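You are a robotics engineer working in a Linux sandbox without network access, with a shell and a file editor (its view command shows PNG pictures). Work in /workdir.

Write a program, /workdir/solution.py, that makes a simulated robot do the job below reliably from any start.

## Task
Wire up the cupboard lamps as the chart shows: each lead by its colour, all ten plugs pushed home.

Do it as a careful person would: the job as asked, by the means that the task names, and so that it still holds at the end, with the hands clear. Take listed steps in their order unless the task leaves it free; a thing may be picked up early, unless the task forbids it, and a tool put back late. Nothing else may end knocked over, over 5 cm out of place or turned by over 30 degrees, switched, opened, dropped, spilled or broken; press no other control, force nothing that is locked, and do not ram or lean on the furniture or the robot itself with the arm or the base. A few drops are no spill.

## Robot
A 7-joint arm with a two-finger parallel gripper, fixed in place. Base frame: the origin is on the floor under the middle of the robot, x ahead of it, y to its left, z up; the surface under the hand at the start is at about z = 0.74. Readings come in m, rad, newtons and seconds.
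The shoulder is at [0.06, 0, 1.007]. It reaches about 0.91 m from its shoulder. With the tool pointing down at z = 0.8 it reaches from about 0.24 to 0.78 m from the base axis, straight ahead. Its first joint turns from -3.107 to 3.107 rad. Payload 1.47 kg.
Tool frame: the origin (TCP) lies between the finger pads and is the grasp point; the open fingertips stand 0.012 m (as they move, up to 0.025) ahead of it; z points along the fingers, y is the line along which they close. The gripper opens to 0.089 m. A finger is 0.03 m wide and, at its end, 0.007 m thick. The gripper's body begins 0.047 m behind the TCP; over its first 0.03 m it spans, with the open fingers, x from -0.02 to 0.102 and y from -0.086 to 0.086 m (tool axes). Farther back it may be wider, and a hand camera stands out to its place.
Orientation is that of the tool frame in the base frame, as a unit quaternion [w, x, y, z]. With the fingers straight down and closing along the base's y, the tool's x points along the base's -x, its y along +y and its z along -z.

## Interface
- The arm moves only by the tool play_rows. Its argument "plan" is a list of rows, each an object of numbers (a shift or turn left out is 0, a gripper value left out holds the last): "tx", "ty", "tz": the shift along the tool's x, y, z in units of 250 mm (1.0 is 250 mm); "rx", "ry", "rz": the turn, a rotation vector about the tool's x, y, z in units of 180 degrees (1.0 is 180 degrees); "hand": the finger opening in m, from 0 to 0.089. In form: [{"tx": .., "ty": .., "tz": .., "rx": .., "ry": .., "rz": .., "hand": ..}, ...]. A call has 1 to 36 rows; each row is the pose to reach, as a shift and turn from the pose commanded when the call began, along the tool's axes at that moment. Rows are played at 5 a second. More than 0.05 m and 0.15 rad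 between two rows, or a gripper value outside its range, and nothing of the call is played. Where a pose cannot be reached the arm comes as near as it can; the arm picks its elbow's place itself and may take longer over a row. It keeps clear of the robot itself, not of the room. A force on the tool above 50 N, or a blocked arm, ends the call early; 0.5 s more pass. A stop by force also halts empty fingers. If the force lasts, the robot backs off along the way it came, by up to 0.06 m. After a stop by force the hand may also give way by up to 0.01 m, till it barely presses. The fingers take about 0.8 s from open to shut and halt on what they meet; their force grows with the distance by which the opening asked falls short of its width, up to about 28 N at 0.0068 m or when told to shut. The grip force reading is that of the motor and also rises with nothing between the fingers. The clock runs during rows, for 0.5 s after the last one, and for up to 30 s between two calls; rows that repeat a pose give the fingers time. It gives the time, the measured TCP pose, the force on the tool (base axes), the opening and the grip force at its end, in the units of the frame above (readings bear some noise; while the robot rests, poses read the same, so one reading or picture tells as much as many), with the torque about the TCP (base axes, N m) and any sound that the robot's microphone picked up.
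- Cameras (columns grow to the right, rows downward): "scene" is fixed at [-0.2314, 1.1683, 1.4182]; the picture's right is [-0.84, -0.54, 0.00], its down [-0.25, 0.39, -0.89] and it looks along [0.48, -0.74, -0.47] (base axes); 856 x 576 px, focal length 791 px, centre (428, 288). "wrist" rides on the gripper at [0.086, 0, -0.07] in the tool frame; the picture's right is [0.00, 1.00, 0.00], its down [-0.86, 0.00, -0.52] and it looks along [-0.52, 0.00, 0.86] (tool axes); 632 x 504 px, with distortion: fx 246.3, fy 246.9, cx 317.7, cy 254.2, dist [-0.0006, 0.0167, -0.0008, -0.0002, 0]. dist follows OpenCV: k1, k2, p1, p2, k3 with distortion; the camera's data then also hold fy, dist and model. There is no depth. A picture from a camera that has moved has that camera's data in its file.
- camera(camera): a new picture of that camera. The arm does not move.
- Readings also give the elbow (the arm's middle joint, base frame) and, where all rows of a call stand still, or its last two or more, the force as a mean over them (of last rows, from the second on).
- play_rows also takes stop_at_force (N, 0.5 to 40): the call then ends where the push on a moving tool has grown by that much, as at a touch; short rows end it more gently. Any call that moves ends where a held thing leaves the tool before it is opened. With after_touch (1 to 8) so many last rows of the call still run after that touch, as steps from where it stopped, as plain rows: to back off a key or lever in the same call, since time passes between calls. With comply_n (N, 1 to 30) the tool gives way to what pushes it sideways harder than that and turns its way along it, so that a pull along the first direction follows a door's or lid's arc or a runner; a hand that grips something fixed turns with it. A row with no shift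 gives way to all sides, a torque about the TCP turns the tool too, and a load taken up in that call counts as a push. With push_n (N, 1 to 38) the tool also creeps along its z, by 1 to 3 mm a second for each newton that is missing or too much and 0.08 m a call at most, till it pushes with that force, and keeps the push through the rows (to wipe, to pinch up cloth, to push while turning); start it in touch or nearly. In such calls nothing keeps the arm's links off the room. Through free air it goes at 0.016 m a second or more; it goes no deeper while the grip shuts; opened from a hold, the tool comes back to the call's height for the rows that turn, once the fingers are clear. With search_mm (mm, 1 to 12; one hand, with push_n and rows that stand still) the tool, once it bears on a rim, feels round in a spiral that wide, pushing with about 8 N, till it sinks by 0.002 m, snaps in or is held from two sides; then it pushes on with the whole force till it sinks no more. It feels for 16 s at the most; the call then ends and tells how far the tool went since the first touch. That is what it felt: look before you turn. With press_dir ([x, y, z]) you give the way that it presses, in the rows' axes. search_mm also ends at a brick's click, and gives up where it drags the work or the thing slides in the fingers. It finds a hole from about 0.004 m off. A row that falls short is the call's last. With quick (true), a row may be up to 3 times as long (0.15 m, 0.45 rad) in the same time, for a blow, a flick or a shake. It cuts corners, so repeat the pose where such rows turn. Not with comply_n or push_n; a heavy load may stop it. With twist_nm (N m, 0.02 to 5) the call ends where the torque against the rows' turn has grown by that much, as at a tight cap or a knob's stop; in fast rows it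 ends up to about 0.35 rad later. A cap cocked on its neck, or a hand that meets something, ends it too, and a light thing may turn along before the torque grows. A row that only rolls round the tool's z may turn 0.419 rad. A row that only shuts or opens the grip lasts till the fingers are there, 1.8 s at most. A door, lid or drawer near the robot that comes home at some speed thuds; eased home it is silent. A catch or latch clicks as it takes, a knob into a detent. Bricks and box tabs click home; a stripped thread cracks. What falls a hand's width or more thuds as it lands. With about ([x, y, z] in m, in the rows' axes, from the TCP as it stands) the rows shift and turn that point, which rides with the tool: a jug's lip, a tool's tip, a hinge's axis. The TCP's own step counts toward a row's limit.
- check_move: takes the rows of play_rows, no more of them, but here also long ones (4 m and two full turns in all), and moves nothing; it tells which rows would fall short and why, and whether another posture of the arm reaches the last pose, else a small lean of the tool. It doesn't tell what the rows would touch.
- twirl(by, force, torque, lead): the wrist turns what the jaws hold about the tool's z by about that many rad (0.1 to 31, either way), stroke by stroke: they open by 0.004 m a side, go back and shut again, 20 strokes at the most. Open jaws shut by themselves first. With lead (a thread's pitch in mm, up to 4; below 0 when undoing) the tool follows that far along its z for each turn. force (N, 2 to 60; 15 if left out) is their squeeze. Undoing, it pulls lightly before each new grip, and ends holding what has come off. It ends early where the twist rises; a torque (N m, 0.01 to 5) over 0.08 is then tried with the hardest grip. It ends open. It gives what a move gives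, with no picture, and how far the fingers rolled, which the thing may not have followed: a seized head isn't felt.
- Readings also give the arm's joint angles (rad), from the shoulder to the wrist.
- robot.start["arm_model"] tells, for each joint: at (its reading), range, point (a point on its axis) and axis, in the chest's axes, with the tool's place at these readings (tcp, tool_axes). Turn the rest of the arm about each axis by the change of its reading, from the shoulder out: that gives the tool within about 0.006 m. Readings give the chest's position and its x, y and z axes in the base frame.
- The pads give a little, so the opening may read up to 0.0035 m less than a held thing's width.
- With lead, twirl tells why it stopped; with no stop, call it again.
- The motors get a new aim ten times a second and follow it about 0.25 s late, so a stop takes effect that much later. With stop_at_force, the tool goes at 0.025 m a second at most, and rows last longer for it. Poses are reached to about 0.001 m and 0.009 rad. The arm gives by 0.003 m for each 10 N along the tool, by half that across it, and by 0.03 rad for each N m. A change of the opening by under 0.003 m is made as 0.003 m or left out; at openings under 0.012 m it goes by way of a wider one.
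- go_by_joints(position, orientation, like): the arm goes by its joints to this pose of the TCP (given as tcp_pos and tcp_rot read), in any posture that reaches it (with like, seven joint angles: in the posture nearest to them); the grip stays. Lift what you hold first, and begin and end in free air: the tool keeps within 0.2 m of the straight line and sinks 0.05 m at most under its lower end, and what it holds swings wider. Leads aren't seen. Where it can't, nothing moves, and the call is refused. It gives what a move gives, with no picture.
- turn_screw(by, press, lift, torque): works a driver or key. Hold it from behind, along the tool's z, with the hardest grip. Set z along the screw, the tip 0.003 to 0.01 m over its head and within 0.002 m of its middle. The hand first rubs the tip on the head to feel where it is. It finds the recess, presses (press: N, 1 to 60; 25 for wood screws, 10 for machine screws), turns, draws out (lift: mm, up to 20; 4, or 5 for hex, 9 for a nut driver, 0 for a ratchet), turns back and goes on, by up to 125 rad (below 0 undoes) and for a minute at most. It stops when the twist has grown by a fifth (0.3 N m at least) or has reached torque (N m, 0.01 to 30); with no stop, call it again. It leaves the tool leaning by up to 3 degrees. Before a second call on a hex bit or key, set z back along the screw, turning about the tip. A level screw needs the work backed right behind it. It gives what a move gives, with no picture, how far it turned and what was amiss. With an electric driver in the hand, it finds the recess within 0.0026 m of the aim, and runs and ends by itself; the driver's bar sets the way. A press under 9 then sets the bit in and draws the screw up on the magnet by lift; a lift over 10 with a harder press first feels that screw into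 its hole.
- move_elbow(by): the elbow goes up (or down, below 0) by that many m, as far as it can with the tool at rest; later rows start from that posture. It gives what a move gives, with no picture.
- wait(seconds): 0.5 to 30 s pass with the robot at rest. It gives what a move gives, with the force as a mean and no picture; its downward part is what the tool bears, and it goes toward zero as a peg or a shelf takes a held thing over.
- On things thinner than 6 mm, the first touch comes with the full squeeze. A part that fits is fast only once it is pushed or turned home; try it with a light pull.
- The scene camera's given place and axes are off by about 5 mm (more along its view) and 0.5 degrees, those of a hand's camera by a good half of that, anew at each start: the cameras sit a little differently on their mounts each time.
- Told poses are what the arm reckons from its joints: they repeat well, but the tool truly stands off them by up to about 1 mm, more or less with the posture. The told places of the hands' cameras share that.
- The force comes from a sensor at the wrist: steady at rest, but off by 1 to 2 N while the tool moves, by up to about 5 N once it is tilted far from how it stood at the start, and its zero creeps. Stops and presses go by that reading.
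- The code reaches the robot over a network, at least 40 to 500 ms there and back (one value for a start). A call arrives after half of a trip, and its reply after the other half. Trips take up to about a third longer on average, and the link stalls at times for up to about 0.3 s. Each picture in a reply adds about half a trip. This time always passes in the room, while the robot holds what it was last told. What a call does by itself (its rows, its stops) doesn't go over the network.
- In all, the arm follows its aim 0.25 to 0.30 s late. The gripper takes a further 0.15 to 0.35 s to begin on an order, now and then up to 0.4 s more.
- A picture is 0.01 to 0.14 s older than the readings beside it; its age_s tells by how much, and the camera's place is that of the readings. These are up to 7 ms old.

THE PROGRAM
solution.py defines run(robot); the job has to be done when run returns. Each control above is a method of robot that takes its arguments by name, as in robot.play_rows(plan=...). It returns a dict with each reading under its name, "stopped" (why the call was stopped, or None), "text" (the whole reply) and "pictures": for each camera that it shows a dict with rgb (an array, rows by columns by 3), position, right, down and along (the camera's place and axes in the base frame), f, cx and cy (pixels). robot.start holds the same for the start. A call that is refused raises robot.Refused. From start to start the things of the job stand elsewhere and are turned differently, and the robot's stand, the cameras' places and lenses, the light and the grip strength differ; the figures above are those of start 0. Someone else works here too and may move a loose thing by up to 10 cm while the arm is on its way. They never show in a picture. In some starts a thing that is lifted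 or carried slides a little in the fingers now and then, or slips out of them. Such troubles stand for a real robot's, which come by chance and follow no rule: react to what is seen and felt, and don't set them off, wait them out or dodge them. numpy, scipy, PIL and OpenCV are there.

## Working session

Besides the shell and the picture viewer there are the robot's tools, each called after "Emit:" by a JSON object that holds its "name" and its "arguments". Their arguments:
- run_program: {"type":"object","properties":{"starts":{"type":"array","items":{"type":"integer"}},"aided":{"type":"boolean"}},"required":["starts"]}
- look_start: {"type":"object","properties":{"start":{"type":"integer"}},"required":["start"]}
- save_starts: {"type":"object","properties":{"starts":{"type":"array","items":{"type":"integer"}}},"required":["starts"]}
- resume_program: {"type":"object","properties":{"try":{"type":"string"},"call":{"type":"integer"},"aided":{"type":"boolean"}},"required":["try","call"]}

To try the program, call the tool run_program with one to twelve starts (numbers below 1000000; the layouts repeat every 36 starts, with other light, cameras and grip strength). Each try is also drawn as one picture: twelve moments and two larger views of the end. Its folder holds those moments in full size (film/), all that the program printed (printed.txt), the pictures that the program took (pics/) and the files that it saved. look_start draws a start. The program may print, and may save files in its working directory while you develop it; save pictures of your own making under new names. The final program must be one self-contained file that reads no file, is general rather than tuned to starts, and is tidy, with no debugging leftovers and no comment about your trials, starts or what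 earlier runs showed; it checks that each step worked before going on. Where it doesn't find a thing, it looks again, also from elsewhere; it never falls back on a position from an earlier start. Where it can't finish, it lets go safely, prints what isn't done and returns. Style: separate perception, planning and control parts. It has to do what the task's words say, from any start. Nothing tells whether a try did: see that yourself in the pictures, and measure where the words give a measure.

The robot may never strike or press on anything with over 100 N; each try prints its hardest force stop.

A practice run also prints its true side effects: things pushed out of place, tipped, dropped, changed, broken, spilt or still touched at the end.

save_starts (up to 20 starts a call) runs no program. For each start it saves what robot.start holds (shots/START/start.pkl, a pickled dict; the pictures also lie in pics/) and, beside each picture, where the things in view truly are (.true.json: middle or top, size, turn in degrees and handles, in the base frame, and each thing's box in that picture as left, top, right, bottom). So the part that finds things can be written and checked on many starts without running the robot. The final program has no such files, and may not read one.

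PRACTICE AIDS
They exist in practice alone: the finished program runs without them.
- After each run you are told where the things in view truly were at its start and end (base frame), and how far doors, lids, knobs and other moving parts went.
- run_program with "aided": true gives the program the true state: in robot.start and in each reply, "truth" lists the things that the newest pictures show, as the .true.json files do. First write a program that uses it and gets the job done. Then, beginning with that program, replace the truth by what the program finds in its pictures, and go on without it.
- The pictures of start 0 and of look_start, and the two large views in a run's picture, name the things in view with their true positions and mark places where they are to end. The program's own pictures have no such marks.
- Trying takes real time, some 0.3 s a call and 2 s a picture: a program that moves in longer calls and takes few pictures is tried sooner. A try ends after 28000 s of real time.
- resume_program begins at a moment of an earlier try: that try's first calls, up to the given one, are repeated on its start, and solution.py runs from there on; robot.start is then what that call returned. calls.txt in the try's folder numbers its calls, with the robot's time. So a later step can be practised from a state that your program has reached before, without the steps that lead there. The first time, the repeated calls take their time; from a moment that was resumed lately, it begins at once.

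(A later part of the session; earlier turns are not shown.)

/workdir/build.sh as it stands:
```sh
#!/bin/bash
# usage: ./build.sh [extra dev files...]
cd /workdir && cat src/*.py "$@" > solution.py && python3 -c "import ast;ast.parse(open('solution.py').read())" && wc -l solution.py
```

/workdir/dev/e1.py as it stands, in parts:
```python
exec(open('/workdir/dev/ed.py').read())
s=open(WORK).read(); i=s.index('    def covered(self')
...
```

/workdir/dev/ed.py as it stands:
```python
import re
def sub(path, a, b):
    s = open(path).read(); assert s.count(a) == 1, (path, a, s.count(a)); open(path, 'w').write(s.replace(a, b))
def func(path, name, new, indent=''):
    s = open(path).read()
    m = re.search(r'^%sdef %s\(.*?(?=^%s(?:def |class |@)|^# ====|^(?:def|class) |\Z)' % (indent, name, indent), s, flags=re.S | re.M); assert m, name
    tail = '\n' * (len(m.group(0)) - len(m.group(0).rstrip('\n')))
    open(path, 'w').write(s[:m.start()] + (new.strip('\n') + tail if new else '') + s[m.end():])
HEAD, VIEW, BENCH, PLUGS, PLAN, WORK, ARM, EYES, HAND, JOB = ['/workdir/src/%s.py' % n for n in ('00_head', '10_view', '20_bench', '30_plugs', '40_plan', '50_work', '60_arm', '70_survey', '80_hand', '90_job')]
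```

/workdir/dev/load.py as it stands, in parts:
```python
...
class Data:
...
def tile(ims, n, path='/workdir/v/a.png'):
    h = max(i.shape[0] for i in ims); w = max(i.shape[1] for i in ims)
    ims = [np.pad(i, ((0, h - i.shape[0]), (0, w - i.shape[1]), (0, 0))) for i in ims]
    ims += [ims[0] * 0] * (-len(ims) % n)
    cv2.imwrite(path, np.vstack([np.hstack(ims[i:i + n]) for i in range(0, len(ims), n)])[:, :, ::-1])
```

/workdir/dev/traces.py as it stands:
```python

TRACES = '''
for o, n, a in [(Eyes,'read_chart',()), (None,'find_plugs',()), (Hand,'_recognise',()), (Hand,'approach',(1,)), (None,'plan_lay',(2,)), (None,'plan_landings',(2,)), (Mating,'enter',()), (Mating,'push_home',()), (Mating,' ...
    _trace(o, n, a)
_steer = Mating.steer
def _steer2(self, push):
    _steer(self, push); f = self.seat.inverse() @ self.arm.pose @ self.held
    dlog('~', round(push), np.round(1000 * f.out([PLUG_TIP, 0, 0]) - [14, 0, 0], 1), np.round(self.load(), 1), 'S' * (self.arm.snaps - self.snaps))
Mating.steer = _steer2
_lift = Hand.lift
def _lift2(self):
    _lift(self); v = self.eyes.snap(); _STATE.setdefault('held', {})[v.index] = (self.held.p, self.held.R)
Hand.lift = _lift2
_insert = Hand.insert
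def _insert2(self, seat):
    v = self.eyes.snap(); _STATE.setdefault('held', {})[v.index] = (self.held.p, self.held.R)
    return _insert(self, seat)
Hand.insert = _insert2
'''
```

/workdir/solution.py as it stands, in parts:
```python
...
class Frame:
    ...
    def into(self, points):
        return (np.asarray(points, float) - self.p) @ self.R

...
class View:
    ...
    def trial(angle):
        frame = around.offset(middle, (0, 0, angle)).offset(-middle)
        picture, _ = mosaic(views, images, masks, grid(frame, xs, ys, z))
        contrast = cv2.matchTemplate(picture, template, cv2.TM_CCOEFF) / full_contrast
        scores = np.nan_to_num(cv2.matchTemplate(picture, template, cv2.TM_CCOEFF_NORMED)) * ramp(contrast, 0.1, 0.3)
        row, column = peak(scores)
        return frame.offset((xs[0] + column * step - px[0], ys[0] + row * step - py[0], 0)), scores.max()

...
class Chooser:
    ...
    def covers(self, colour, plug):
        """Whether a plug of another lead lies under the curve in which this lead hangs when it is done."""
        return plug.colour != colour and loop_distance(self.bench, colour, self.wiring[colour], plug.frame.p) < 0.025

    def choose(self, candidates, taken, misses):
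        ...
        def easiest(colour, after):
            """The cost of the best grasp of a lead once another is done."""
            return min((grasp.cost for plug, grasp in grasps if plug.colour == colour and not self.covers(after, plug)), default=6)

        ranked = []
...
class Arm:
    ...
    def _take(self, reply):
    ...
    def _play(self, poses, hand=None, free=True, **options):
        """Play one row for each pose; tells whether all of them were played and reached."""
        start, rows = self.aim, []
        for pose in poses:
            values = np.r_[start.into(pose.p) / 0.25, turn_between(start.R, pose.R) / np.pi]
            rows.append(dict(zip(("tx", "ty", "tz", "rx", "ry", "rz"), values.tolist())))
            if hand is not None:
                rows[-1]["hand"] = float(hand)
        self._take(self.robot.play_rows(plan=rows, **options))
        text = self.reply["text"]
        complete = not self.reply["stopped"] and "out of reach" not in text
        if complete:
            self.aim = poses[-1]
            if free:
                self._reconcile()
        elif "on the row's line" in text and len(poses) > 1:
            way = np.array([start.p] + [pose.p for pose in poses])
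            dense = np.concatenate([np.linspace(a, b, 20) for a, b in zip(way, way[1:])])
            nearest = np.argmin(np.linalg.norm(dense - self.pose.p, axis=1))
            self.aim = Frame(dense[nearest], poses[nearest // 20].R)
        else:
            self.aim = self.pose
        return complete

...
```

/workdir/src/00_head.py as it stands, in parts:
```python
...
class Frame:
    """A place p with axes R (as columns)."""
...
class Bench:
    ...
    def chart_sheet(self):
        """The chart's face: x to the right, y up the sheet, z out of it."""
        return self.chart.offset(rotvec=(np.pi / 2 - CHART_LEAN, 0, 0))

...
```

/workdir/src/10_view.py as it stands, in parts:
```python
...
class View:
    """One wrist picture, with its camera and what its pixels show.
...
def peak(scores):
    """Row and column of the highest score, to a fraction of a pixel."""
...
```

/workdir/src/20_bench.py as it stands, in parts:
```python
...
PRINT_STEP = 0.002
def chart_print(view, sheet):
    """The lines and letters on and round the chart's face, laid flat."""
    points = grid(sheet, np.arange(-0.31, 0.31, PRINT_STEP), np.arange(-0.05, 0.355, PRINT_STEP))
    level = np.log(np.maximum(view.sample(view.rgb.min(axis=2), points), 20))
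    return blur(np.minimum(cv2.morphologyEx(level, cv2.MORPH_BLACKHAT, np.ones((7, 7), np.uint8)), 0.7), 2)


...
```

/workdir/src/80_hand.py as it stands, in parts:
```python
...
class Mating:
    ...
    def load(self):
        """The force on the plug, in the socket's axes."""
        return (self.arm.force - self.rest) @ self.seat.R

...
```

```bash
cd /workdir; sed -n 1,175p src/30_plugs.py; cat src/40_plan.py
```

```text
# ======================================================================================
# Perception: plugs and cords
# ======================================================================================

@dataclass
class Plug:
    colour: str
    frame: Frame
    match: float  # how well the pictures agree with it, 0 to 1


@dataclass
class Pinch:
    """A cord that runs in under the chart's foot."""
    along: float  # where it crosses the foot
    cord: list  # frames on its stretch in front of the chart, from the foot outwards


def round_part(*rings):
    """Corners of a round part along the plug's axis, from (x, radius) pairs."""
    angles = np.linspace(0, 2 * np.pi, 10, endpoint=False)
    return np.array([(x, radius * np.cos(a), radius * np.sin(a)) for x, radius in rings for a in angles])


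PLUG_BODY = np.array(list(product((-PLUG_FRONT, PLUG_FRONT), *[(-PLUG_HALF, PLUG_HALF)] * 2)))
PLUG_BOOT = round_part((-PLUG_FRONT, 0.0042), (PLUG_TAIL, 0.0028))
PLUG_BARREL = round_part((PLUG_FRONT, 0.00275), (PLUG_TIP, 0.00275))
CORD_ROOT = round_part((PLUG_TAIL, 0.003), (PLUG_TAIL - 0.012, 0.007))


def hull_distance(corners, pixels):
    """Signed distance of pixels from the convex hull of projected corners."""
    hull = corners[cv2.convexHull(corners.astype(np.float32), returnPoints=False)[:, 0]]
    edges = np.roll(hull, -1, axis=0) - hull
    normals = edges[:, ::-1] * [1, -1] / (np.linalg.norm(edges, axis=1, keepdims=True) + 1e-9)
    return (pixels @ normals.T - (hull * normals).sum(axis=1)).max(axis=1)


def plug_distance(view, frame, pixels, parts=(PLUG_BODY, PLUG_BOOT)):
    return np.min([hull_distance(view.project(frame.out(part)), pixels) for part in parts], axis=0)


def pixels_around(view, frame, margin):
    """The pixels (x, y) of the picture in a box round the plug."""
    corners = view.project(frame.out(np.r_[PLUG_BODY, PLUG_BARREL, CORD_ROOT]))
    low = np.clip(corners.min(axis=0) - margin, 0, view.shape[::-1]).astype(int)
    high = np.clip(corners.max(axis=0) + margin, 0, view.shape[::-1]).astype(int)
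    return np.mgrid[low[0]:high[0], low[1]:high[1]].reshape(2, -1).T


def outline_samples(view, colour, frame, band):
    """The telling pixels within a band (m) of the plug's outline, and the evidence in them."""
    width = band * view.focal[0] / np.linalg.norm(frame.p - view.camera.p)
    pixels = pixels_around(view, frame, width)
    if len(pixels):
        gap = plug_distance(view, frame, pixels)
        vague = (plug_distance(view, frame, pixels, (PLUG_BARREL, CORD_ROOT)) < 1.5) & (gap > -1.5)
        telling = view.telling(colour, frame.p)[pixels[:, 1], pixels[:, 0]]
        pixels = pixels[(np.abs(gap) < width) & ~vague & telling]
    return pixels, view.evidence[colour][pixels[:, 1], pixels[:, 0]]


def fit_plug(views, colour, guess, spread=(0.01, 0.01, 0.0003, 0.01, 0.01, 0.4)):
    """Fit a plug's outline in all views; `spread` is how far the guess may be off along and about its axes."""
    spread = np.r_[spread, 0.4]
    x = np.zeros(7)  # shift, turn, and how many pixels the outline looks too wide
    for band, softness in ((0.007, 3.0), (0.005, 1.5), (0.003, 1.2)):
        samples = [(view, *outline_samples(view, colour, guess.offset(x[:3], x[3:6]), band)) for view in views]
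        samples = [sample for sample in samples if len(sample[1]) > 30]
        if not samples:
            return Plug(colour, guess, 0.0)

        def errors(x):
            frame = guess.offset(x[:3], x[3:6])
            misses = [0.5 - 0.5 * np.tanh((plug_distance(view, frame, pixels) - x[6]) / softness) - seen
                      for view, pixels, seen in samples]
            return np.r_[np.concatenate(misses), 0.5 * x / spread]

        x = least_squares(lambda u: errors(u * spread), x / spread, xtol=1e-3, ftol=1e-3, max_nfev=20).x * spread
    frame = guess.offset(x[:3], x[3:6])
    return Plug(colour, frame, agreement(views, colour, frame))


def mean_over(views, images, masks, frame, xs, ys, z=0.0):
    """The mean of the images on a patch of the plug's frame, or nan where too little of it shows."""
    values, seen = mosaic(views, images, masks, grid(frame, xs, ys, z))
    return float(values[seen].mean()) if seen.mean() > 0.3 else np.nan


def agreement(views, colour, frame):
    """How much of the plug's body shows its colour, less what spills out at its sides."""
    inside, outside = [], []
    for view in views:
        pixels = pixels_around(view, frame, 8)
        distance = np.linalg.norm(frame.p - view.camera.p)
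        pixels = pixels[view.telling(colour, frame.p)[pixels[:, 1], pixels[:, 0]]]
        if len(pixels):
            gap = plug_distance(view, frame, pixels) * distance / view.focal[0]
            seen = view.evidence[colour][pixels[:, 1], pixels[:, 0]]
            inside.extend(seen[gap < -0.001])
            outside.extend(seen[between(gap, 0.0015, 0.004)])
    return float(np.mean(inside) - np.mean(outside)) if len(inside) > 40 and len(outside) > 20 else 0.0


def shade_of(views, frame, limit):
    """Black or grey, by how dark the plug's body and boot are; None for a shadow, which keeps the wood's hue."""
    images, masks = [view.darkness for view in views], [view.on_table for view in views]
    patch = np.linspace(-0.012, 0.012, 9), np.linspace(-0.005, 0.005, 5)
    if mean_over(views, [np.clip(view.paleness, -1, 2) for view in views], masks, frame, *patch) < 0.3:
        return None
    body = mean_over(views, images, masks, frame, *patch)
    boot = mean_over(views, images, masks, frame, np.linspace(-0.024, -0.016, 5), np.linspace(-0.001, 0.001, 3))
    return "black" if np.nan_to_num(body, nan=boot) + np.nan_to_num(boot, nan=body) > limit else "grey"


def cord_follows(views, colour, frame):
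    """How surely a cord of this colour leaves the plug's tail, -1 to 1; below 0 it leaves at the front."""
    images = [view.evidence[colour] for view in views]
    masks = [view.telling(colour, frame.p) for view in views]

    def unbroken(way):
        points = grid(frame, way * np.linspace(0.016, 0.04, 17), np.linspace(-0.005, 0.005, 11), -0.001)
        values, seen = mosaic(views, images, masks, points)
        across = np.where(seen.all(axis=0), values[..., 0].max(axis=0), 0.5)
        return np.minimum.accumulate(np.minimum(1.5 * across, 1)).mean()

    return unbroken(-1) - unbroken(1)


def identify_plug(views, colour, guess, trust=0.0):
    """Fit a plug near the guess, either way round, and tell black from grey and from a shadow.

    `trust` favours the given colour: from close by, the hand's own shadow darkens a grey plug and dulls a black one.
    """
    fits = [fit_plug(views, colour, frame) for frame in (guess, guess.offset(rotvec=(0, 0, np.pi)))]
    plug = max(fits, key=lambda fit: fit.match + 0.3 * cord_follows(views, colour, fit.frame))
    if colour in ("black", "grey"):
        shade = shade_of(views, plug.frame, 0.9 + (trust if colour == "grey" else -trust))
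        if shade is None:
            return Plug(colour, plug.frame, 0.0)
        if shade != colour:
            plug = fit_plug(views, shade, plug.frame)
    plug.match += 0.3 * min(cord_follows(views, colour, plug.frame) - 0.5, 0.0)
    return plug


class TableMap:
    """The evidence of each colour, seen from above, over a patch of the table."""

    STEP = 0.0015

    def __init__(self, views, frame, x_span, y_span, height):
        self.views, self.frame = views, frame
        self.xs, self.ys = np.arange(*x_span, self.STEP), np.arange(*y_span, self.STEP)
        self.points = grid(frame, self.xs, self.ys, height)
        self.layers = {colour: self._layer(colour, [view.evidence[colour] for view in views]) for colour in COLOURS}

    def _layer(self, colour, images):
        return mosaic(self.views, images, [view.telling(colour) for view in self.views], self.points)[0][..., 0]

    def taken(self, but=None):
        """The points of the table on which something lies, but for the lead of one colour."""
        dark = self._layer("black", [view.darkness for view in self.views]) > 0.38
        layers = dict(self.layers, black=self.layers["black"] * dark,
                      grey=self.layers["grey"] * ~maximum_filter(dark, 5))
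        return self.points[np.max([layers[colour] for colour in COLOURS if colour != but], axis=0) > 0.35]

    def plug_guesses(self, colour):
        """Frames of the blobs that have a plug's size, best first."""
        offsets = np.arange(-14, 15) * self.STEP
        x, y = np.meshgrid(offsets, offsets)
        angles = np.radians(np.arange(0, 180, 10))
        scores = []
        for angle in angles:
            along, across = np.abs(x * np.cos(angle) + y * np.sin(angle)), np.abs(y * np.cos(angle) - x * np.sin(angle))
# ======================================================================================
# Planning: the arm's reach and the hand's room
# ======================================================================================

FINGERS_DOWN = np.diag([1.0, -1.0, -1.0])
CAMERA_PLACE = np.array([0.086, 0.0, -0.07])
CAMERA_TILT = np.radians(31)


def tool_axes(yaw, roll=0.0, pitch=0.0):
    """Fingers down with the camera's side towards `yaw`; a pitch leans the fingers that way."""
    return turn([0, 0, yaw]) @ turn([roll, 0, 0]) @ turn([0, -pitch, 0]) @ FINGERS_DOWN


class Kinematics:
    """The arm's joints, solved with the elbow up over the line from the shoulder to the wrist."""

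    FREE = np.array([1, 1, 0, 1, 1, 1, 1])

    def __init__(self, start):
        model = start["arm_model"]
        chest = Frame(np.array(start["chest position"]), np.array(start["chest axes"]).T)
        self.zero = np.array(model["at"])
        self.points, self.axes = chest.out(model["point"]), unit(np.array(model["axis"]) @ chest.R.T)
        axes = Rotation.from_matrix(chest.R @ np.array(model["tool_axes"]).T).as_matrix()
        self.tool = Frame(chest.out(model["tcp"]), axes)
        self.shoulder = self.points[1]
        self.limits = np.array(model["range"]) + [0.05, -0.05]
        self.limits[3, 0] = 0.68  # the elbow stays bent
        self.limits[5, 0] = 0.12  # the wrist stays bent

    def bearing(self, point):
        return np.arctan2(point[1] - self.shoulder[1], point[0] - self.shoulder[0])

    def forward(self, joints):
        moved, points, axes = Frame(np.zeros(3), np.eye(3)), [], []
        for point, axis, change in zip(self.points, self.axes, joints - self.zero):
            points.append(moved.out(point))
            axes.append(moved.R @ axis)
            rotation = turn(axis * change)
            moved = moved @ Frame(point - rotation @ point, rotation)
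        return moved @ self.tool, np.array(points), np.array(axes)

    def solve(self, pose):
        """Joint angles for this tool pose, or None if it is out of easy reach."""
        if np.linalg.norm(pose.out([0, 0, -0.247]) - self.shoulder) > 0.73:
            return None
        _, _, _, yaw, _, _ = self.coordinates(pose)
        bearing = self.bearing(pose.p)
        joints = np.array([bearing, 0, 0, 2.0, 0, 1.1, np.clip(bearing - yaw, -3.0, 3.0)])
        for _ in range(25):
            miss, change = self._correction(joints, pose, self.FREE)
            if miss < 3e-4:
                return joints if np.all(between(joints, *self.limits.T)) else None
            joints += change * min(1.0, 0.5 / np.abs(change).max())
        return None

    def follow(self, poses):
        """The places of the elbow and the wrist on the way through close-set poses, as the joints turn least."""
        joints, places = self.solve(poses[0]), []
        for pose in poses:
            for _ in range(2):
                joints += self._correction(joints, pose, np.ones(7))[1]
            places.extend(self.forward(joints)[1][[3, 5]])
        return np.array(places)

    def _correction(self, joints, pose, free):
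        """How far the tool is from the pose, and the least turn of the free joints towards it."""
        tool, points, axes = self.forward(joints)
        error = np.r_[pose.p - tool.p, 0.3 * tool.R @ turn_between(tool.R, pose.R)]
        jacobian = np.r_[np.cross(axes, tool.p - points).T, 0.3 * axes.T] * free
        return np.linalg.norm(error), jacobian.T @ np.linalg.solve(jacobian @ jacobian.T + 1e-4 * np.eye(6), error)

    def coordinates(self, pose):
        """Place, yaw, roll and pitch; between two of these the last joint never meets its end."""
        yaw, roll, pitch = Rotation.from_matrix(pose.R @ FINGERS_DOWN).as_euler("ZXY")
        bearing = self.bearing(pose.p)
        return np.r_[pose.p, bearing + wrap(yaw - bearing), roll, -pitch]

    def blend(self, a, b, shares):
        """Poses on the way from a to b."""
        first, last = self.coordinates(a), self.coordinates(b)
        return [Frame(c[:3], tool_axes(*c[3:])) for c in first + np.outer(shares, last - first)]


@lru_cache(maxsize=1)
def hand_points():
    """Points all over the gripper's surface, densest on the fingers."""
    points = []
    for part in hand_parts(OPENING):
        count = 7 if part[:, 2].max() > 0 else 5
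        shares = np.linspace(0, 1, count)
        for level in shares:
            a, b, c, d = part[:4] + level * (part[4:] - part[:4])
            for u, v in product(shares, repeat=2):
                if level == 0 or u in (0, 1) or v in (0, 1):
                    points.append((1 - v) * (a + u * (b - a)) + v * (d + u * (c - d)))
    return np.array(points)


def clearance(poses, boxes):
    """The least distance of the gripper from the boxes, over these poses."""
    points = np.concatenate([pose.out(hand_points()) for pose in poses])
    return min((box.distance(points).min() for box in boxes), default=np.inf)


def plan_view(kinematics, boxes, eye, target, yaws):
    """A tool pose with the camera at or near the eye and the target in open sight, or None.

    `yaws` are the preferred directions of the camera's side of the hand.
    """
    eye, target = np.array(eye, float), np.array(target, float)
    outward = kinematics.bearing(eye)
    easy = kinematics.shoulder + 0.5 * np.array([np.cos(outward), np.sin(outward), 0])
    for give in (0.0, 0.03, 0.06, 0.1, 0.15):
        place = eye + give * unit(np.r_[(easy - eye)[:2], 1e-6]) + UP * give / 2
        for yaw, pitch in product([*yaws, outward], (0.0, 0.25, 0.5, 0.75, 1.0, 1.25, -0.25)):
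            axes = tool_axes(yaw, 0, pitch)
            pose = Frame(place - axes @ CAMERA_PLACE, axes)
            back, side, ahead = (target - place) @ axes @ turn([0, -CAMERA_TILT, 0]) * [-1, 1, 1]
            if not (between(back, -0.72 * ahead, 0.0) and abs(side) < 0.95 * ahead):
                continue
            if (pose.out(hand_points())[:, 2].min() > TABLE_Z + 0.05
                    and clearance([pose], boxes) > 0.015 and kinematics.solve(pose) is not None):
                return pose
    return None


def raised(pose, height):
    return pose.shifted(UP * max(0.0, height - pose.p[2]))


def swing_is_free(kinematics, bench, joints, goal):
    """Whether the hand stays clear when all joints turn evenly from these angles to those of the goal."""
    last = kinematics.solve(goal)
    if last is None:
        return False
    poses = [kinematics.forward(angles)[0] for angles in np.linspace(joints, last, 15)]
    lowest = min(pose.out(hand_points())[:, 2].min() for pose in poses)
    return lowest > TABLE_Z + 0.075 and clearance(poses, bench.boxes()) > 0.025


def plan_travel(kinematics, bench, start, goal):
    """Waypoints that take the empty hand from one pose to another, over the rail and round the chart."""
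    def free(route):
        poses = [pose for a, b in zip([start] + route, route) for pose in kinematics.blend(a, b, np.linspace(0, 1, 7))]
        return clearance(poses, bench.boxes()) >= min(0.015, at_ends - 0.001)

    at_ends = clearance([start, goal], bench.boxes())
    low = TABLE_Z + 0.085
    routes = [[raised(start, height), raised(goal, height), goal] for height in (low, low + 0.05)]
    if bench.rail is not None:
        def over_rail(pose):
            along, depth, _ = bench.rail.into(pose.p)
            return raised(pose, low + 0.06).shifted(-bench.rail.R[:, 1] * max(0.0, depth - 0.02))
        routes.append([raised(start, low + 0.06), over_rail(start), over_rail(goal), raised(goal, low + 0.06), goal])
    return next(filter(free, routes), routes[-1])
```

```bash
cd /workdir; ./build.sh; python3 - <<'E'
import ast,re,collections
s=open('solution.py').read(); t=ast.parse(s)
words=collections.Counter(re.findall(r'[A-Za-z_]\w*',re.sub(r'""".*?"""|#[^\n]*','',s,flags=re.S)))
defs=set()
for n in ast.walk(t):
    if isinstance(n,(ast.FunctionDef,ast.ClassDef)): defs.add(n.name)
    elif isinstance(n,ast.Name) and isinstance(n.ctx,ast.Store): defs.add(n.id)
    elif isinstance(n,ast.Attribute) and isinstance(n.ctx,ast.Store): defs.add(n.attr)
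    elif isinstance(n,ast.alias): defs.add(n.asname or n.name)
    elif isinstance(n,ast.arg): defs.add(n.arg)
print('once:',[d for d in defs if words[d]<2])
for f in ast.walk(t):
    if isinstance(f,ast.FunctionDef):
        st={n.id for n in ast.walk(f) if isinstance(n,ast.Name) and isinstance(n.ctx,ast.Store)}|{a.arg for a in f.args.args}
        ld={n.id for n in ast.walk(f) if isinstance(n,ast.Name) and isinstance(n.ctx,ast.Load)}
        u=st-ld-{'_','self'}
        if u: print(f.name,u)
print('long lines',[(i+1,len(l)) for i,l in enumerate(s.split('\n')) if len(l)>128])
print(re.findall(r'.*(?:open\(|pickle|truth|debug|TODO|start \d|layout|trial).*',s))
E
```

```text
2075 solution.py
once: ['__matmul__']
plan_travel {'along'}
over_rail {'along'}
long lines [(1326, 131)]
['    def trial(angle):', '            found = trial(candidate)']
```

```bash
cd /workdir; grep -h REFUSED runs/03[4-8]_*/log.txt | cut -c1-160 | sed 's/#[0-9]*//' | sort | uniq -c | sort -rn | head; sed -n 1326p solution.py; python3 - <<'E'
exec(open('/workdir/dev/ed.py').read())
sub(PLAN,"""            along, depth, _ = bench.rail.into(pose.p)
            return raised""","""            depth = bench.rail.into(pose.p)[1]
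            return raised""")
sub(BENCH,"def trial(angle)","def match_at(angle)")
sub(BENCH,"found = trial(candidate)","found = match_at(candidate)")
sub(ARM,"""        self._take(self.robot.play_rows(plan=rows, **options))
""","""        try:
            self._take(self.robot.play_rows(plan=rows, **options))
        except self.robot.Refused:
            return False
""")
sub(WORK,"""            return min((grasp.cost for plug, grasp in grasps if plug.colour == colour and not self.covers(after, plug)), default=6)
""","""            costs = [grasp.cost for plug, grasp in grasps if plug.colour == colour and not self.covers(after, plug)]
            return min(costs, default=6)
""")
E
./build.sh dev/traces.py dev/hook.py; cp -r src dev/bak/src_0335
```

```text
            return min((grasp.cost for plug, grasp in grasps if plug.colour == colour and not self.covers(after, plug)), default=6)
2162 solution.py
```

Emit:
{"name": "run_program", "arguments": {"starts": [384,365]}}

```text
start 384: the program ran to its end; ended at 1014 s after 668 calls; force stops 0; side effects: none; picture: runs/046_start384/film.png
truly, at the start (base frame, m): black lead middle [0.428, 0.48, 0.743]; black plug middle [0.42, 0.582, 0.746], turned -84.0 degrees; black plug middle [0.437, 0.379, 0.746], turned -84.0 degrees; grey lead middle [0.33, 0.431, 0.743]; grey plug middle [0.354, 0.53, 0.746], turned -104.0 degrees; grey plug middle [0.307, 0.332, 0.746], turned -106.0 degrees; red lead middle [0.391, 0.211, 0.743]; red plug middle [0.384, 0.322, 0.746], turned -170.0 degrees; red plug middle [0.396, 0.099, 0.746], turned 176.0 degrees; yellow lead middle [0.411, 0.072, 0.743]; yellow plug middle [0.409, 0.258, 0.746], turned -170.0 degrees; yellow plug middle [0.405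, -0.115, 0.746], turned -175.0 degrees; blue lead middle [0.626, 0.202, 0.743]; blue plug middle [0.684, 0.462, 0.747], turned -122.0 degrees
truly, at the end (base frame, m): black lead middle [0.411, 0.498, 0.768]; black plug middle [0.466, 0.456, 0.776], turned -113.0 degrees; black plug middle [0.466, 0.541, 0.776], turned -35.0 degrees; grey lead middle [0.411, 0.364, 0.768]; grey plug middle [0.466, 0.321, 0.776], turned -49.0 degrees; grey plug middle [0.466, 0.406, 0.776], turned 121.0 degrees; red lead middle [0.408, 0.154, 0.767]; red plug middle [0.466, 0.206, 0.776], turned -23.0 degrees; red plug middle [0.466, 0.101, 0.776], turned -47.0 degrees; yellow lead middle [0.39, 0.126, 0.758]; yellow plug middle [0.466, 0.001, 0.776], turned 90.0 degrees; yellow plug middle [0.466, 0.241, 0.776], turned 100.0 degrees; blue lead middle [0.372, 0.075, 0.754]; blue plug middle [0.466, -0.099, 0.776], turned 90.0 degrees; blue plug middle [0.465, 0.276, 0.776], turned 173.0 degrees
Setback with blue: the chart is hidden or is being dragged away.
Setback with blue: the fingers met something above the cord.
Setback with blue: the chart is hidden or is being dragged away.
All ten plugs are home.

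start 365: the program ran to its end; ended at 1273 s after 755 calls; force stops 0; side effects: none; picture: runs/046_start365/film.png
truly, at the start (base frame, m): black lead middle [0.579, 0.491, 0.743]; black plug middle [0.571, 0.592, 0.746], turned -84.0 degrees; black plug middle [0.588, 0.39, 0.746], turned -84.0 degrees; grey lead middle [0.475, 0.367, 0.743]; grey plug middle [0.507, 0.464, 0.746], turned -109.0 degrees; grey plug middle [0.442, 0.271, 0.746], turned -111.0 degrees; red lead middle [0.53, 0.153, 0.743]; red plug middle [0.528, 0.265, 0.746], turned -95.0 degrees; red plug middle [0.531, 0.041, 0.746], turned -90.0 degrees; yellow lead middle [0.505, 0.156, 0.743]; yellow plug middle [0.505, 0.342, 0.746], turned -174.0 degrees; yellow plug middle [0.506, -0.031, 0.746], turned -160.0 degrees; blue lead middle [0.795, 0.208, 0.743]; blue plug middle [0.757, 0.477, 0.746], turned -116.0 degrees; blue plug middle [0.836, -0.058, 0.746], turned -66.0 degrees
truly, at the end (base frame, m): black lead middle [0.56, 0.449, 0.771]; black plug middle [0.616, 0.491, 0.776], turned 90.0 degrees; black plug middle [0.616, 0.406, 0.776], turned -18.0 degrees; grey lead middle [0.561, 0.314, 0.769]; grey plug middle [0.616, 0.356, 0.776], turned 180.0 degrees; grey plug middle [0.616, 0.271, 0.776], turned -26.0 degrees; red lead middle [0.558, 0.104, 0.767]; red plug middle [0.616, 0.156, 0.776], turned -77.0 degrees; red plug middle [0.616, 0.051, 0.776], turned -33.0 degrees; yellow lead middle [0.54, 0.07, 0.756]; yellow plug middle [0.616, -0.049, 0.776], turned 77.0 degrees; yellow plug middle [0.616, 0.191, 0.776], turned 90.0 degrees; blue lead middle [0.809, 0.153, 0.765]
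Setback with blue: the pinched cord could not be moved.
Setback with blue: no plug that can be taken is in sight.
Setback with blue: the pinched cord is out of reach.
Setback with blue: the pinched cord is out of reach.
Setback with blue: the cord does not come free of the chart.
Not done: no plug is home in splitter A, coffee lamp.
```

```bash
cd /workdir; python3 dev/lg.py 046; grep -n "SETBACK" runs/046_start384/log.txt | cut -c1-160; grep -n "SETBACK" runs/046_start365/log.txt | cut -c1-160
```

```text
046_start365: |43 red 18N |92 red 9N |134 gre miss feel 13N |191 gre 8N |233 bla 8N |278 bla 10N |322 yel 15N |371 yel 17N !655 the pinched cord could not be moved
    !680 no plug that can be taken is in sight
    !702 the pinched cord is out of reach
    !724 the pinched cord is out of reach
    !746 the cord does not come free of the chart
    t=1273.4 real=1873 cpu=60.6765 rss 466
046_start384: |43 gre 15N |92 gre 16N |139 bla 11N |185 bla 16N |232 red 16N |280 red 9N |322 yel 12N |370 yel 7N !435 the chart is hidden or is being dragged away
    !467 the fingers met something above the cord
    !547 the chart is hidden or is being dragged away
    |577 blu 15N |628 blu 14N t=1014.0 real=1203 cpu=55.6735 rss 500
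677:! step  SETBACK the chart is hidden or is being dragged away
711:! step  SETBACK the fingers met something above the cord
772:! step  SETBACK the chart is hidden or is being dragged away
808:! step  SETBACK the pinched cord could not be moved
837:! step  SETBACK no plug that can be taken is in sight
863:! step  SETBACK the pinched cord is out of reach
889:! step  SETBACK the pinched cord is out of reach
915:! step  SETBACK the cord does not come free of the chart
```

View /workdir/runs/046_start384/film.png

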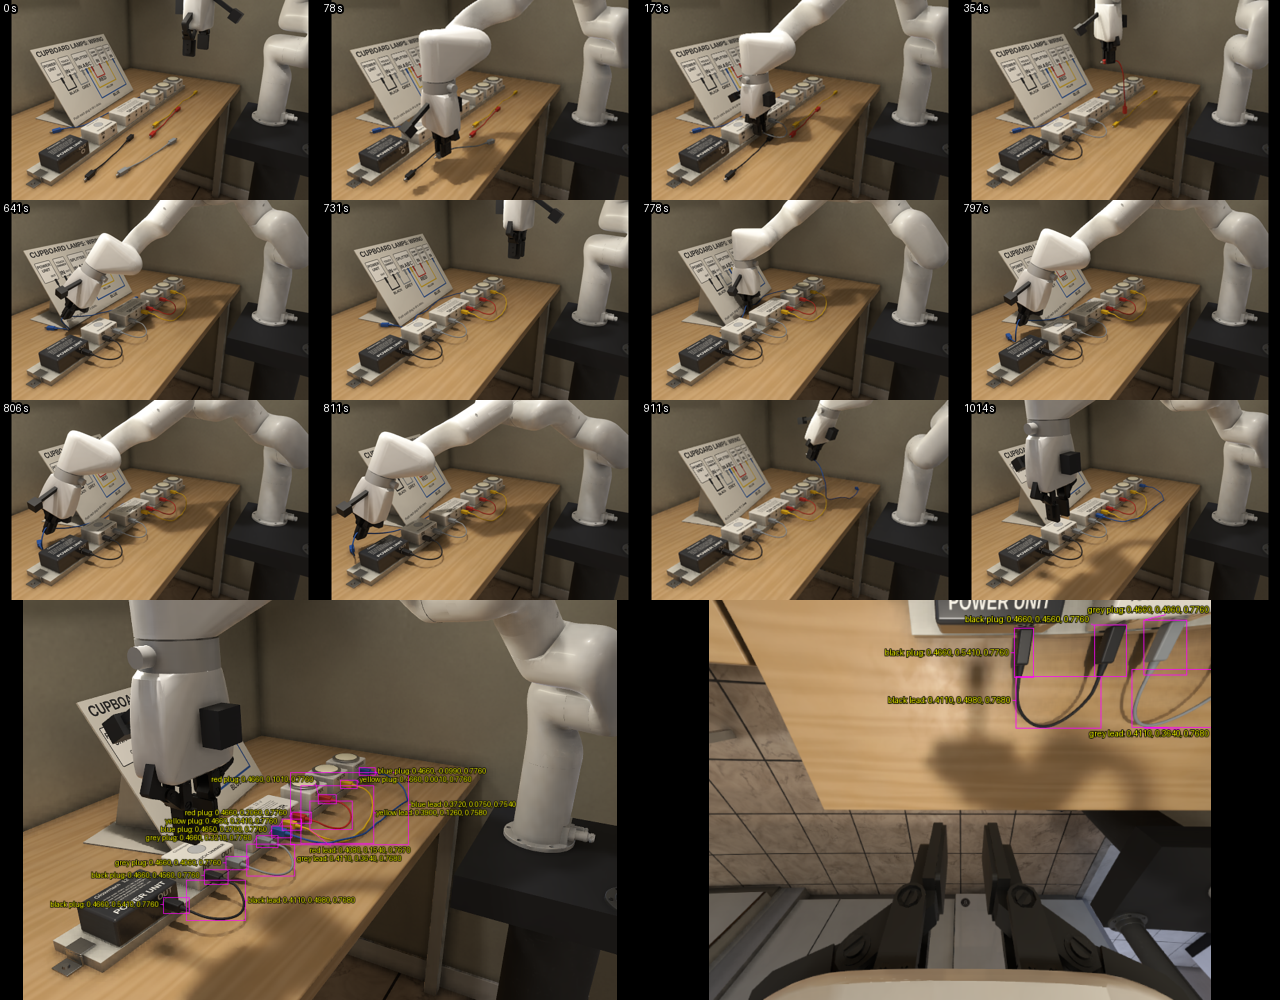

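```bash
cd /workdir; python3 dev/lg.py 046_start384 412 470 | cut -c1-170; ls runs/046_start384/pics | grep scene | grep png | tr '\n' ' '; cat dev/load.py | head -40
```

```text
  #412 go_b 0  t 605.6 [.4985,-.0185,1.0374] ypr [-0,-28.6,.1] F [.5,-1,.2] w .0221 q [-0,-.5,-0,2.5,0,.6,-.1] 
  #413 view 80
  #414 play 6  t 608.2 [.5641,-.0987,.9508] ypr [.2,-14.4,.1] F [.4,-1.3,.2] w .0221 q [-.1,0,-.1,2.2,.1,.7,-.3] 
  #415 view 81
  #416 go_b 0  t 610.7 [.5639,.1201,.9508] ypr [.1,-14.5,-0] F [.4,-1,.2] w .0221 q [.2,0,.1,2.1,-.1,.7,.3] 
  #417 view 82
  #418 go_b 0  t 612.5 [.5637,.3413,.951] ypr [.2,-14.2,-0] F [.4,-1.4,.3] w .0221 q [.6,.3,0,1.7,-.2,.9,.7] 
  #419 view 83
  #420 play 8  t 615.8 [.5875,.5614,.9373] ypr [0,-28.8,-.1] F [.6,-1.5,.4] w .0221 q [.9,1,-.1,.8,-.4,1.1,1.1] 
  #421 view 84
  #422 go_b 0  t 621.6 [.2402,.3414,1.0508] ypr [-179.8,.1,0] F [.6,-1.1,.4] w .0221 q [1.1,-.3,0,2.1,-0,1.3,-2.1] 
  #424 go_b 0  t 624.1 [.6319,.3109,.8645] ypr [84.1,0,0] F [.6,-1,.3] w .0221 q [.5,.7,0,1.3,-0,1.1,-1] 
  #425 play 4  t 625.6 [.6319,.3113,.8196] ypr [84.3,0,0] F [.3,-1.1,.4] w .0221 q [.5,.8,0,1.3,-0,1,-1] 
  #426 play 4  t 627.1 [.6314,.3109,.7849] ypr [84.3,0,0] F [.2,-1.1,.7] w .0221 q [.5,.8,0,1.4,-0,1,-1] 
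  #427 play 8 {3} t 629.5 [.6325,.3115,.7663] ypr [84.2,-.1,-.4] F [.4,-1.1,.5] w .0221 q [.5,.9,0,1.4,-0,.9,-1] ["stopped in row 8: force (line)"]
  #428 play 2  t 631.2 [.6321,.3116,.7653] ypr [84.2,-.1,-.4] F [.6,-1,.9] w .0027 q [.5,.9,0,1.4,-0,.9,-1] 
  #429 play 1  t 632.0 [.6321,.3116,.7653] ypr [84.2,-.1,-.4] F [.5,-.9,.8] w .0027 q [.5,.9,0,1.4,-0,.9,-1] 
  #430 play 5  t 633.7 [.6323,.3118,.7797] ypr [84.2,-.1,-.4] F [.3,-.7,.2] w .0027 q [.5,.8,0,1.4,-0,.9,-1] 
  #431 play 31 {12.0} t 640.7 [.6264,.4499,.8256] ypr [100.5,-18,-30.1] F [.7,-1.9,.1] w .0027 q [.6,.7,0,1.7,-.1,.1,-.9] 
  #433 play 31 {12.0} t 647.8 [.6251,.3073,.7847] ypr [95.7,-.1,-.4] F [.7,-.2,.3] w .0027 q [.4,.8,.1,1.4,-.1,.9,-1.1] 
  #435 play 4 {12.0} t 649.6 [.6254,.2965,.7857] ypr [95.7,.2,0] F [.4,0,.1] w .0027 q [.4,.8,.1,1.4,-.1,.9,-1.1] 
! step  SETBACK the chart is hidden or is being dragged away
  #437 play 1  t 651.1 [.6255,.2961,.7854] ypr [95.7,.2,0] F [.2,-.8,.1] w .0218 q [.4,.8,.1,1.4,-.1,.9,-1.1] 
  #438 play 5  t 652.8 [.6257,.2962,.8406] ypr [95.7,.2,0] F [.2,-1.2,.2] w .0218 q [.4,.7,.1,1.4,-.1,1,-1.1] 
  #439 play 2  t 653.9 [.6251,.2957,.8654] ypr [95.7,.2,0] F [.1,-1.3,.4] w .0218 q [.4,.7,.1,1.4,-.1,1.1,-1.1] 
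  #440 go_b 0  t 657.3 [.3536,.5412,.96] ypr [-.1,-.2,0] F [.3,-1.2,.2] w .0218 q [1.1,.5,-0,1.4,0,1.3,1.1] 
  #441 view 85
  #442 play 8  t 659.8 [.3532,.311,.9597] ypr [-.1,-.2,.1] F [.4,-1.3,.6] w .0218 q [.9,-.1,-.1,2.2,-0,1.1,.8] 
  #443 view 86
  #444 go_b 0  t 661.9 [.3536,.0809,.9596] ypr [-.1,-0,-.1] F [.3,-1.1,.1] w .0218 q [.3,-.6,0,2.6,0,1.1,.3] 
  #445 view 87
  #446 go_b 0  t 663.8 [.3541,-.1493,.9591] ypr [-.1,0,0] F [.2,-1.4,.3] w .0218 q [-.5,-.5,0,2.5,0,1.1,-.5] 
  #447 view 88
> check_sockets  -> {'splitter IN': 0,'dimmer OUT': 0,'dimmer IN': 0,'power unit OUT': 0,'splitter C': 0,'sink lamp': 0,'splitter B': 0,'rack lamp': .0}
  #448 go_b 0  t 666.9 [.4982,-.0179,1.0368] ypr [.1,-28.6,-0] F [.6,-1.7,.5] w .0218 q [-0,-.5,-0,2.5,0,.6,-.1] 
  #449 view 89
  #450 go_b 0  t 669.8 [.4982,.2208,1.0371] ypr [-.2,-28.7,.2] F [.3,-1.4,.2] w .0218 q [.5,-.3,0,2.3,-.4,.7,.8] 
  #451 view 90
  #452 go_b 0  t 671.7 [.4973,.4621,1.0373] ypr [.2,-28.8,.1] F [.6,-1.2,.2] w .0218 q [.9,.3,0,1.6,-.5,1,1.1] 
  #453 view 91
  #454 play 5  t 674.8 [.5641,.5019,.9514] ypr [-0,-14.4,.1] F [.2,-1.3,.1] w .0218 q [.8,.8,.1,1,-.2,1.2,.9] 
  #455 view 92
  #456 play 8  t 677.4 [.5641,.2813,.9515] ypr [-0,-14.4,.1] F [.3,-1.4,.3] w .0218 q [.5,.2,0,1.9,-.2,.8,.7] 
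  #457 view 93
  #458 go_b 0  t 679.2 [.5639,.0613,.9511] ypr [-0,-14.3,.1] F [.2,-1.3,.3] w .0218 q [.3,-0,-.1,2.2,-0,.7,.2] 
  #459 view 94
  #460 go_b 0  t 681.0 [.5642,-.1588,.9508] ypr [.1,-14.3,.2] F [.2,-1.5,.1] w .0218 q [-.3,.1,-0,2.1,.1,.8,-.4] 
  #461 view 95
  #462 go_b 0  t 685.5 [.2397,.3412,1.0513] ypr [-179.7,.3,-.2] F [.3,-1,.6] w .0218 q [1.1,-.3,0,2.1,-0,1.3,-2.1] 
  #464 go_b 0  t 687.8 [.6275,.3042,.8654] ypr [105.1,.1,.2] F [0,-1.4,.7] w .0218 q [.5,.7,0,1.3,-0,1.1,-1.3] 
  #465 play 4  t 689.3 [.6274,.3049,.8201] ypr [105.1,.1,.1] F [.3,-1.4,.7] w .0218 q [.5,.8,0,1.4,-0,1,-1.3] 
  #466 play 4  t 690.7 [.627,.3047,.7855] ypr [105.1,.1,.1] F [.5,-1.3,.6] w .0218 q [.5,.8,0,1.4,-0,.9,-1.3] 
  #467 play 8 {3} t 692.7 [.627,.3049,.7724] ypr [105.1,.2,.1] F [.4,-1.3,.5] w .0218 q [.5,.8,0,1.4,-0,.9,-1.3] ["stopped in row 7: force (line)"]
! step  SETBACK the fingers met something above the cord
  #468 play 1  t 693.6 [.6272,.3052,.7727] ypr [105.1,.1,.1] F [.4,-1.3,.7] w .0218 q [.5,.8,0,1.4,-0,.9,-1.3] 
  #469 play 5  t 695.3 [.6265,.3053,.8276] ypr [105.1,.1,.1] F [.7,-1.2,.8] w .0218 q [.5,.7,0,1.4,-0,1,-1.3] 
  #470 play 2  t 696.6 [.627,.3045,.8656] ypr [105.1,.1,.1] F [.1,-1.1,.7] w .0218 q [.5,.7,0,1.3,-0,1.1,-1.3] 
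000_scene.png 469_scene.png 478_scene.png 480_scene.png 482_scene.png 510_scene.png 542_scene.png 551_scene.png 553_scene.png 555_scene.png 557_scene.png 559_scene.png 561_scene.png 563_scene.png 565_scene.png 567_scene.png 570_scene.png 572_scene.png 574_scene.png 576_scene.png 578_scene.png 580_scene.png 582_scene.png 584_scene.png 586_scene.png 588_scene.png 590_scene.png 592_scene.png 594_scene.png 596_scene.png import glob, pickle
exec(''.join(open(f).read() for f in sorted(glob.glob('/workdir/src/*.py'))))
np.set_printoptions(precision=4, suppress=True, linewidth=170)
class Data:
    def __init__(s, d):
        D = pickle.load(open(d + '/data.pkl', 'rb')); s.D = D; s.extra = D['extra']; s.mount = D['mount']
        s.bench = Bench(); s.bench.rail = D['rail'] and Frame(*D['rail']); s.bench.chart = D['chart'] and Frame(*D['chart']); s.bench.top = ((-0.304, D['top'][0][1]), (0.896, 0.35))
    def view(s, i):
        v = s.D['views'][i]; p = dict(v['picture']); p['rgb'] = cv2.imdecode(p['rgb'], 1)
        w = View(p, Frame(*v['tool']), v['opening'], s.bench, s.mount); w.truth = v['truth']; w.index = i
        return w
def tile(ims, n, path='/workdir/v/a.png'):
    h = max(i.shape[0] for i in ims); w = max(i.shape[1] for i in ims)
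    ims = [np.pad(i, ((0, h - i.shape[0]), (0, w - i.shape[1]), (0, 0))) for i in ims]
    ims += [ims[0] * 0] * (-len(ims) % n)
    cv2.imwrite(path, np.vstack([np.hstack(ims[i:i + n]) for i in range(0, len(ims), n)])[:, :, ::-1])
```

```bash
cd /workdir; cat > dev/cs.py <<'E'
import sys, json
exec(open('/workdir/dev/load.py').read())
run=sys.argv[1]; d=Data('/workdir/runs/'+run)
fs=sorted(glob.glob(f'/workdir/runs/{run}/pics/*_scene.png'))[1:]
def V(f):
    j=json.load(open(f[:-4]+'.json')); j['rgb']=cv2.imread(f)[:,:,::-1]
    return View(j,Frame(np.zeros(3),np.eye(3)),0.02,d.bench,np.zeros(6))
sheet=d.bench.chart_sheet()
P={f.split('/')[-1][:3]:chart_print(V(f),sheet) for f in fs}
ref=sys.argv[2]
rows, columns = int(0.055 / PRINT_STEP), int(0.105 / PRINT_STEP)
for k,p in P.items():
    sc=cv2.matchTemplate(p,P[ref][rows:-rows,columns:-columns],cv2.TM_CCOEFF_NORMED)
    print(k,round(float(sc.max()),2),np.round((peak(sc)-[rows,columns])*PRINT_STEP,4), end=' | ')
ks=sys.argv[3:]
tile([cv2.resize(cv2.imread([f for f in fs if f.split('/')[-1].startswith(k)][0])[:,:,::-1],None,fx=.6,fy=.6) for k in ks]+[np.dstack([np.clip(P[k][::-1]*600,0,255).astype(np.uint8)]*3) for k in ks],len(ks))
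E
python3 dev/cs.py 046_start384 469 469 478 482
```

```text
469 1.0 [-0. -0.] | 478 0.41 [ 0.0025 -0.0242] | 480 0.4 [-0.0016  0.0024] | 482 0.33 [-0.0026  0.0121] | 510 0.8 [-0.0014  0.0118] | 542 0.8 [-0.0008  0.0103] | 551 0.37 [-0.0027 -0.0272] | 553 0.3 [-0.0024 -0.1005] | 555 0.34 [-0.003  -0.0256] | 557 0.3 [-0.0016 -0.104 ] | 559 0.29 [-0.0023 -0.0949] | 561 0.3 [-0.0039 -0.0466] | 563 0.33 [-0.0043 -0.0464] | 565 0.33 [-0.0048 -0.0453] | 567 0.33 [-0.0038 -0.0042] | 570 0.19 [-0.0038  0.0235] | 572 0.21 [-0.0041  0.0236] | 574 0.23 [-0.0042  0.0243] | 576 0.25 [-0.0046  0.0227] | 578 0.25 [-0.0052  0.022 ] | 580 0.24 [-0.0053  0.0212] | 582 0.24 [-0.0054  0.0218] | 584 0.22 [-0.0046  0.0215] | 586 0.2 [-0.0042  0.0225] | 588 0.19 [-0.0039  0.0227] | 590 0.17 [-0.004   0.0229] | 592 0.16 [-0.0036  0.0238] | 594 0.13 [-0.0013  0.0001] | 596 0.12 [-0.0001 -0.0041] | 
```

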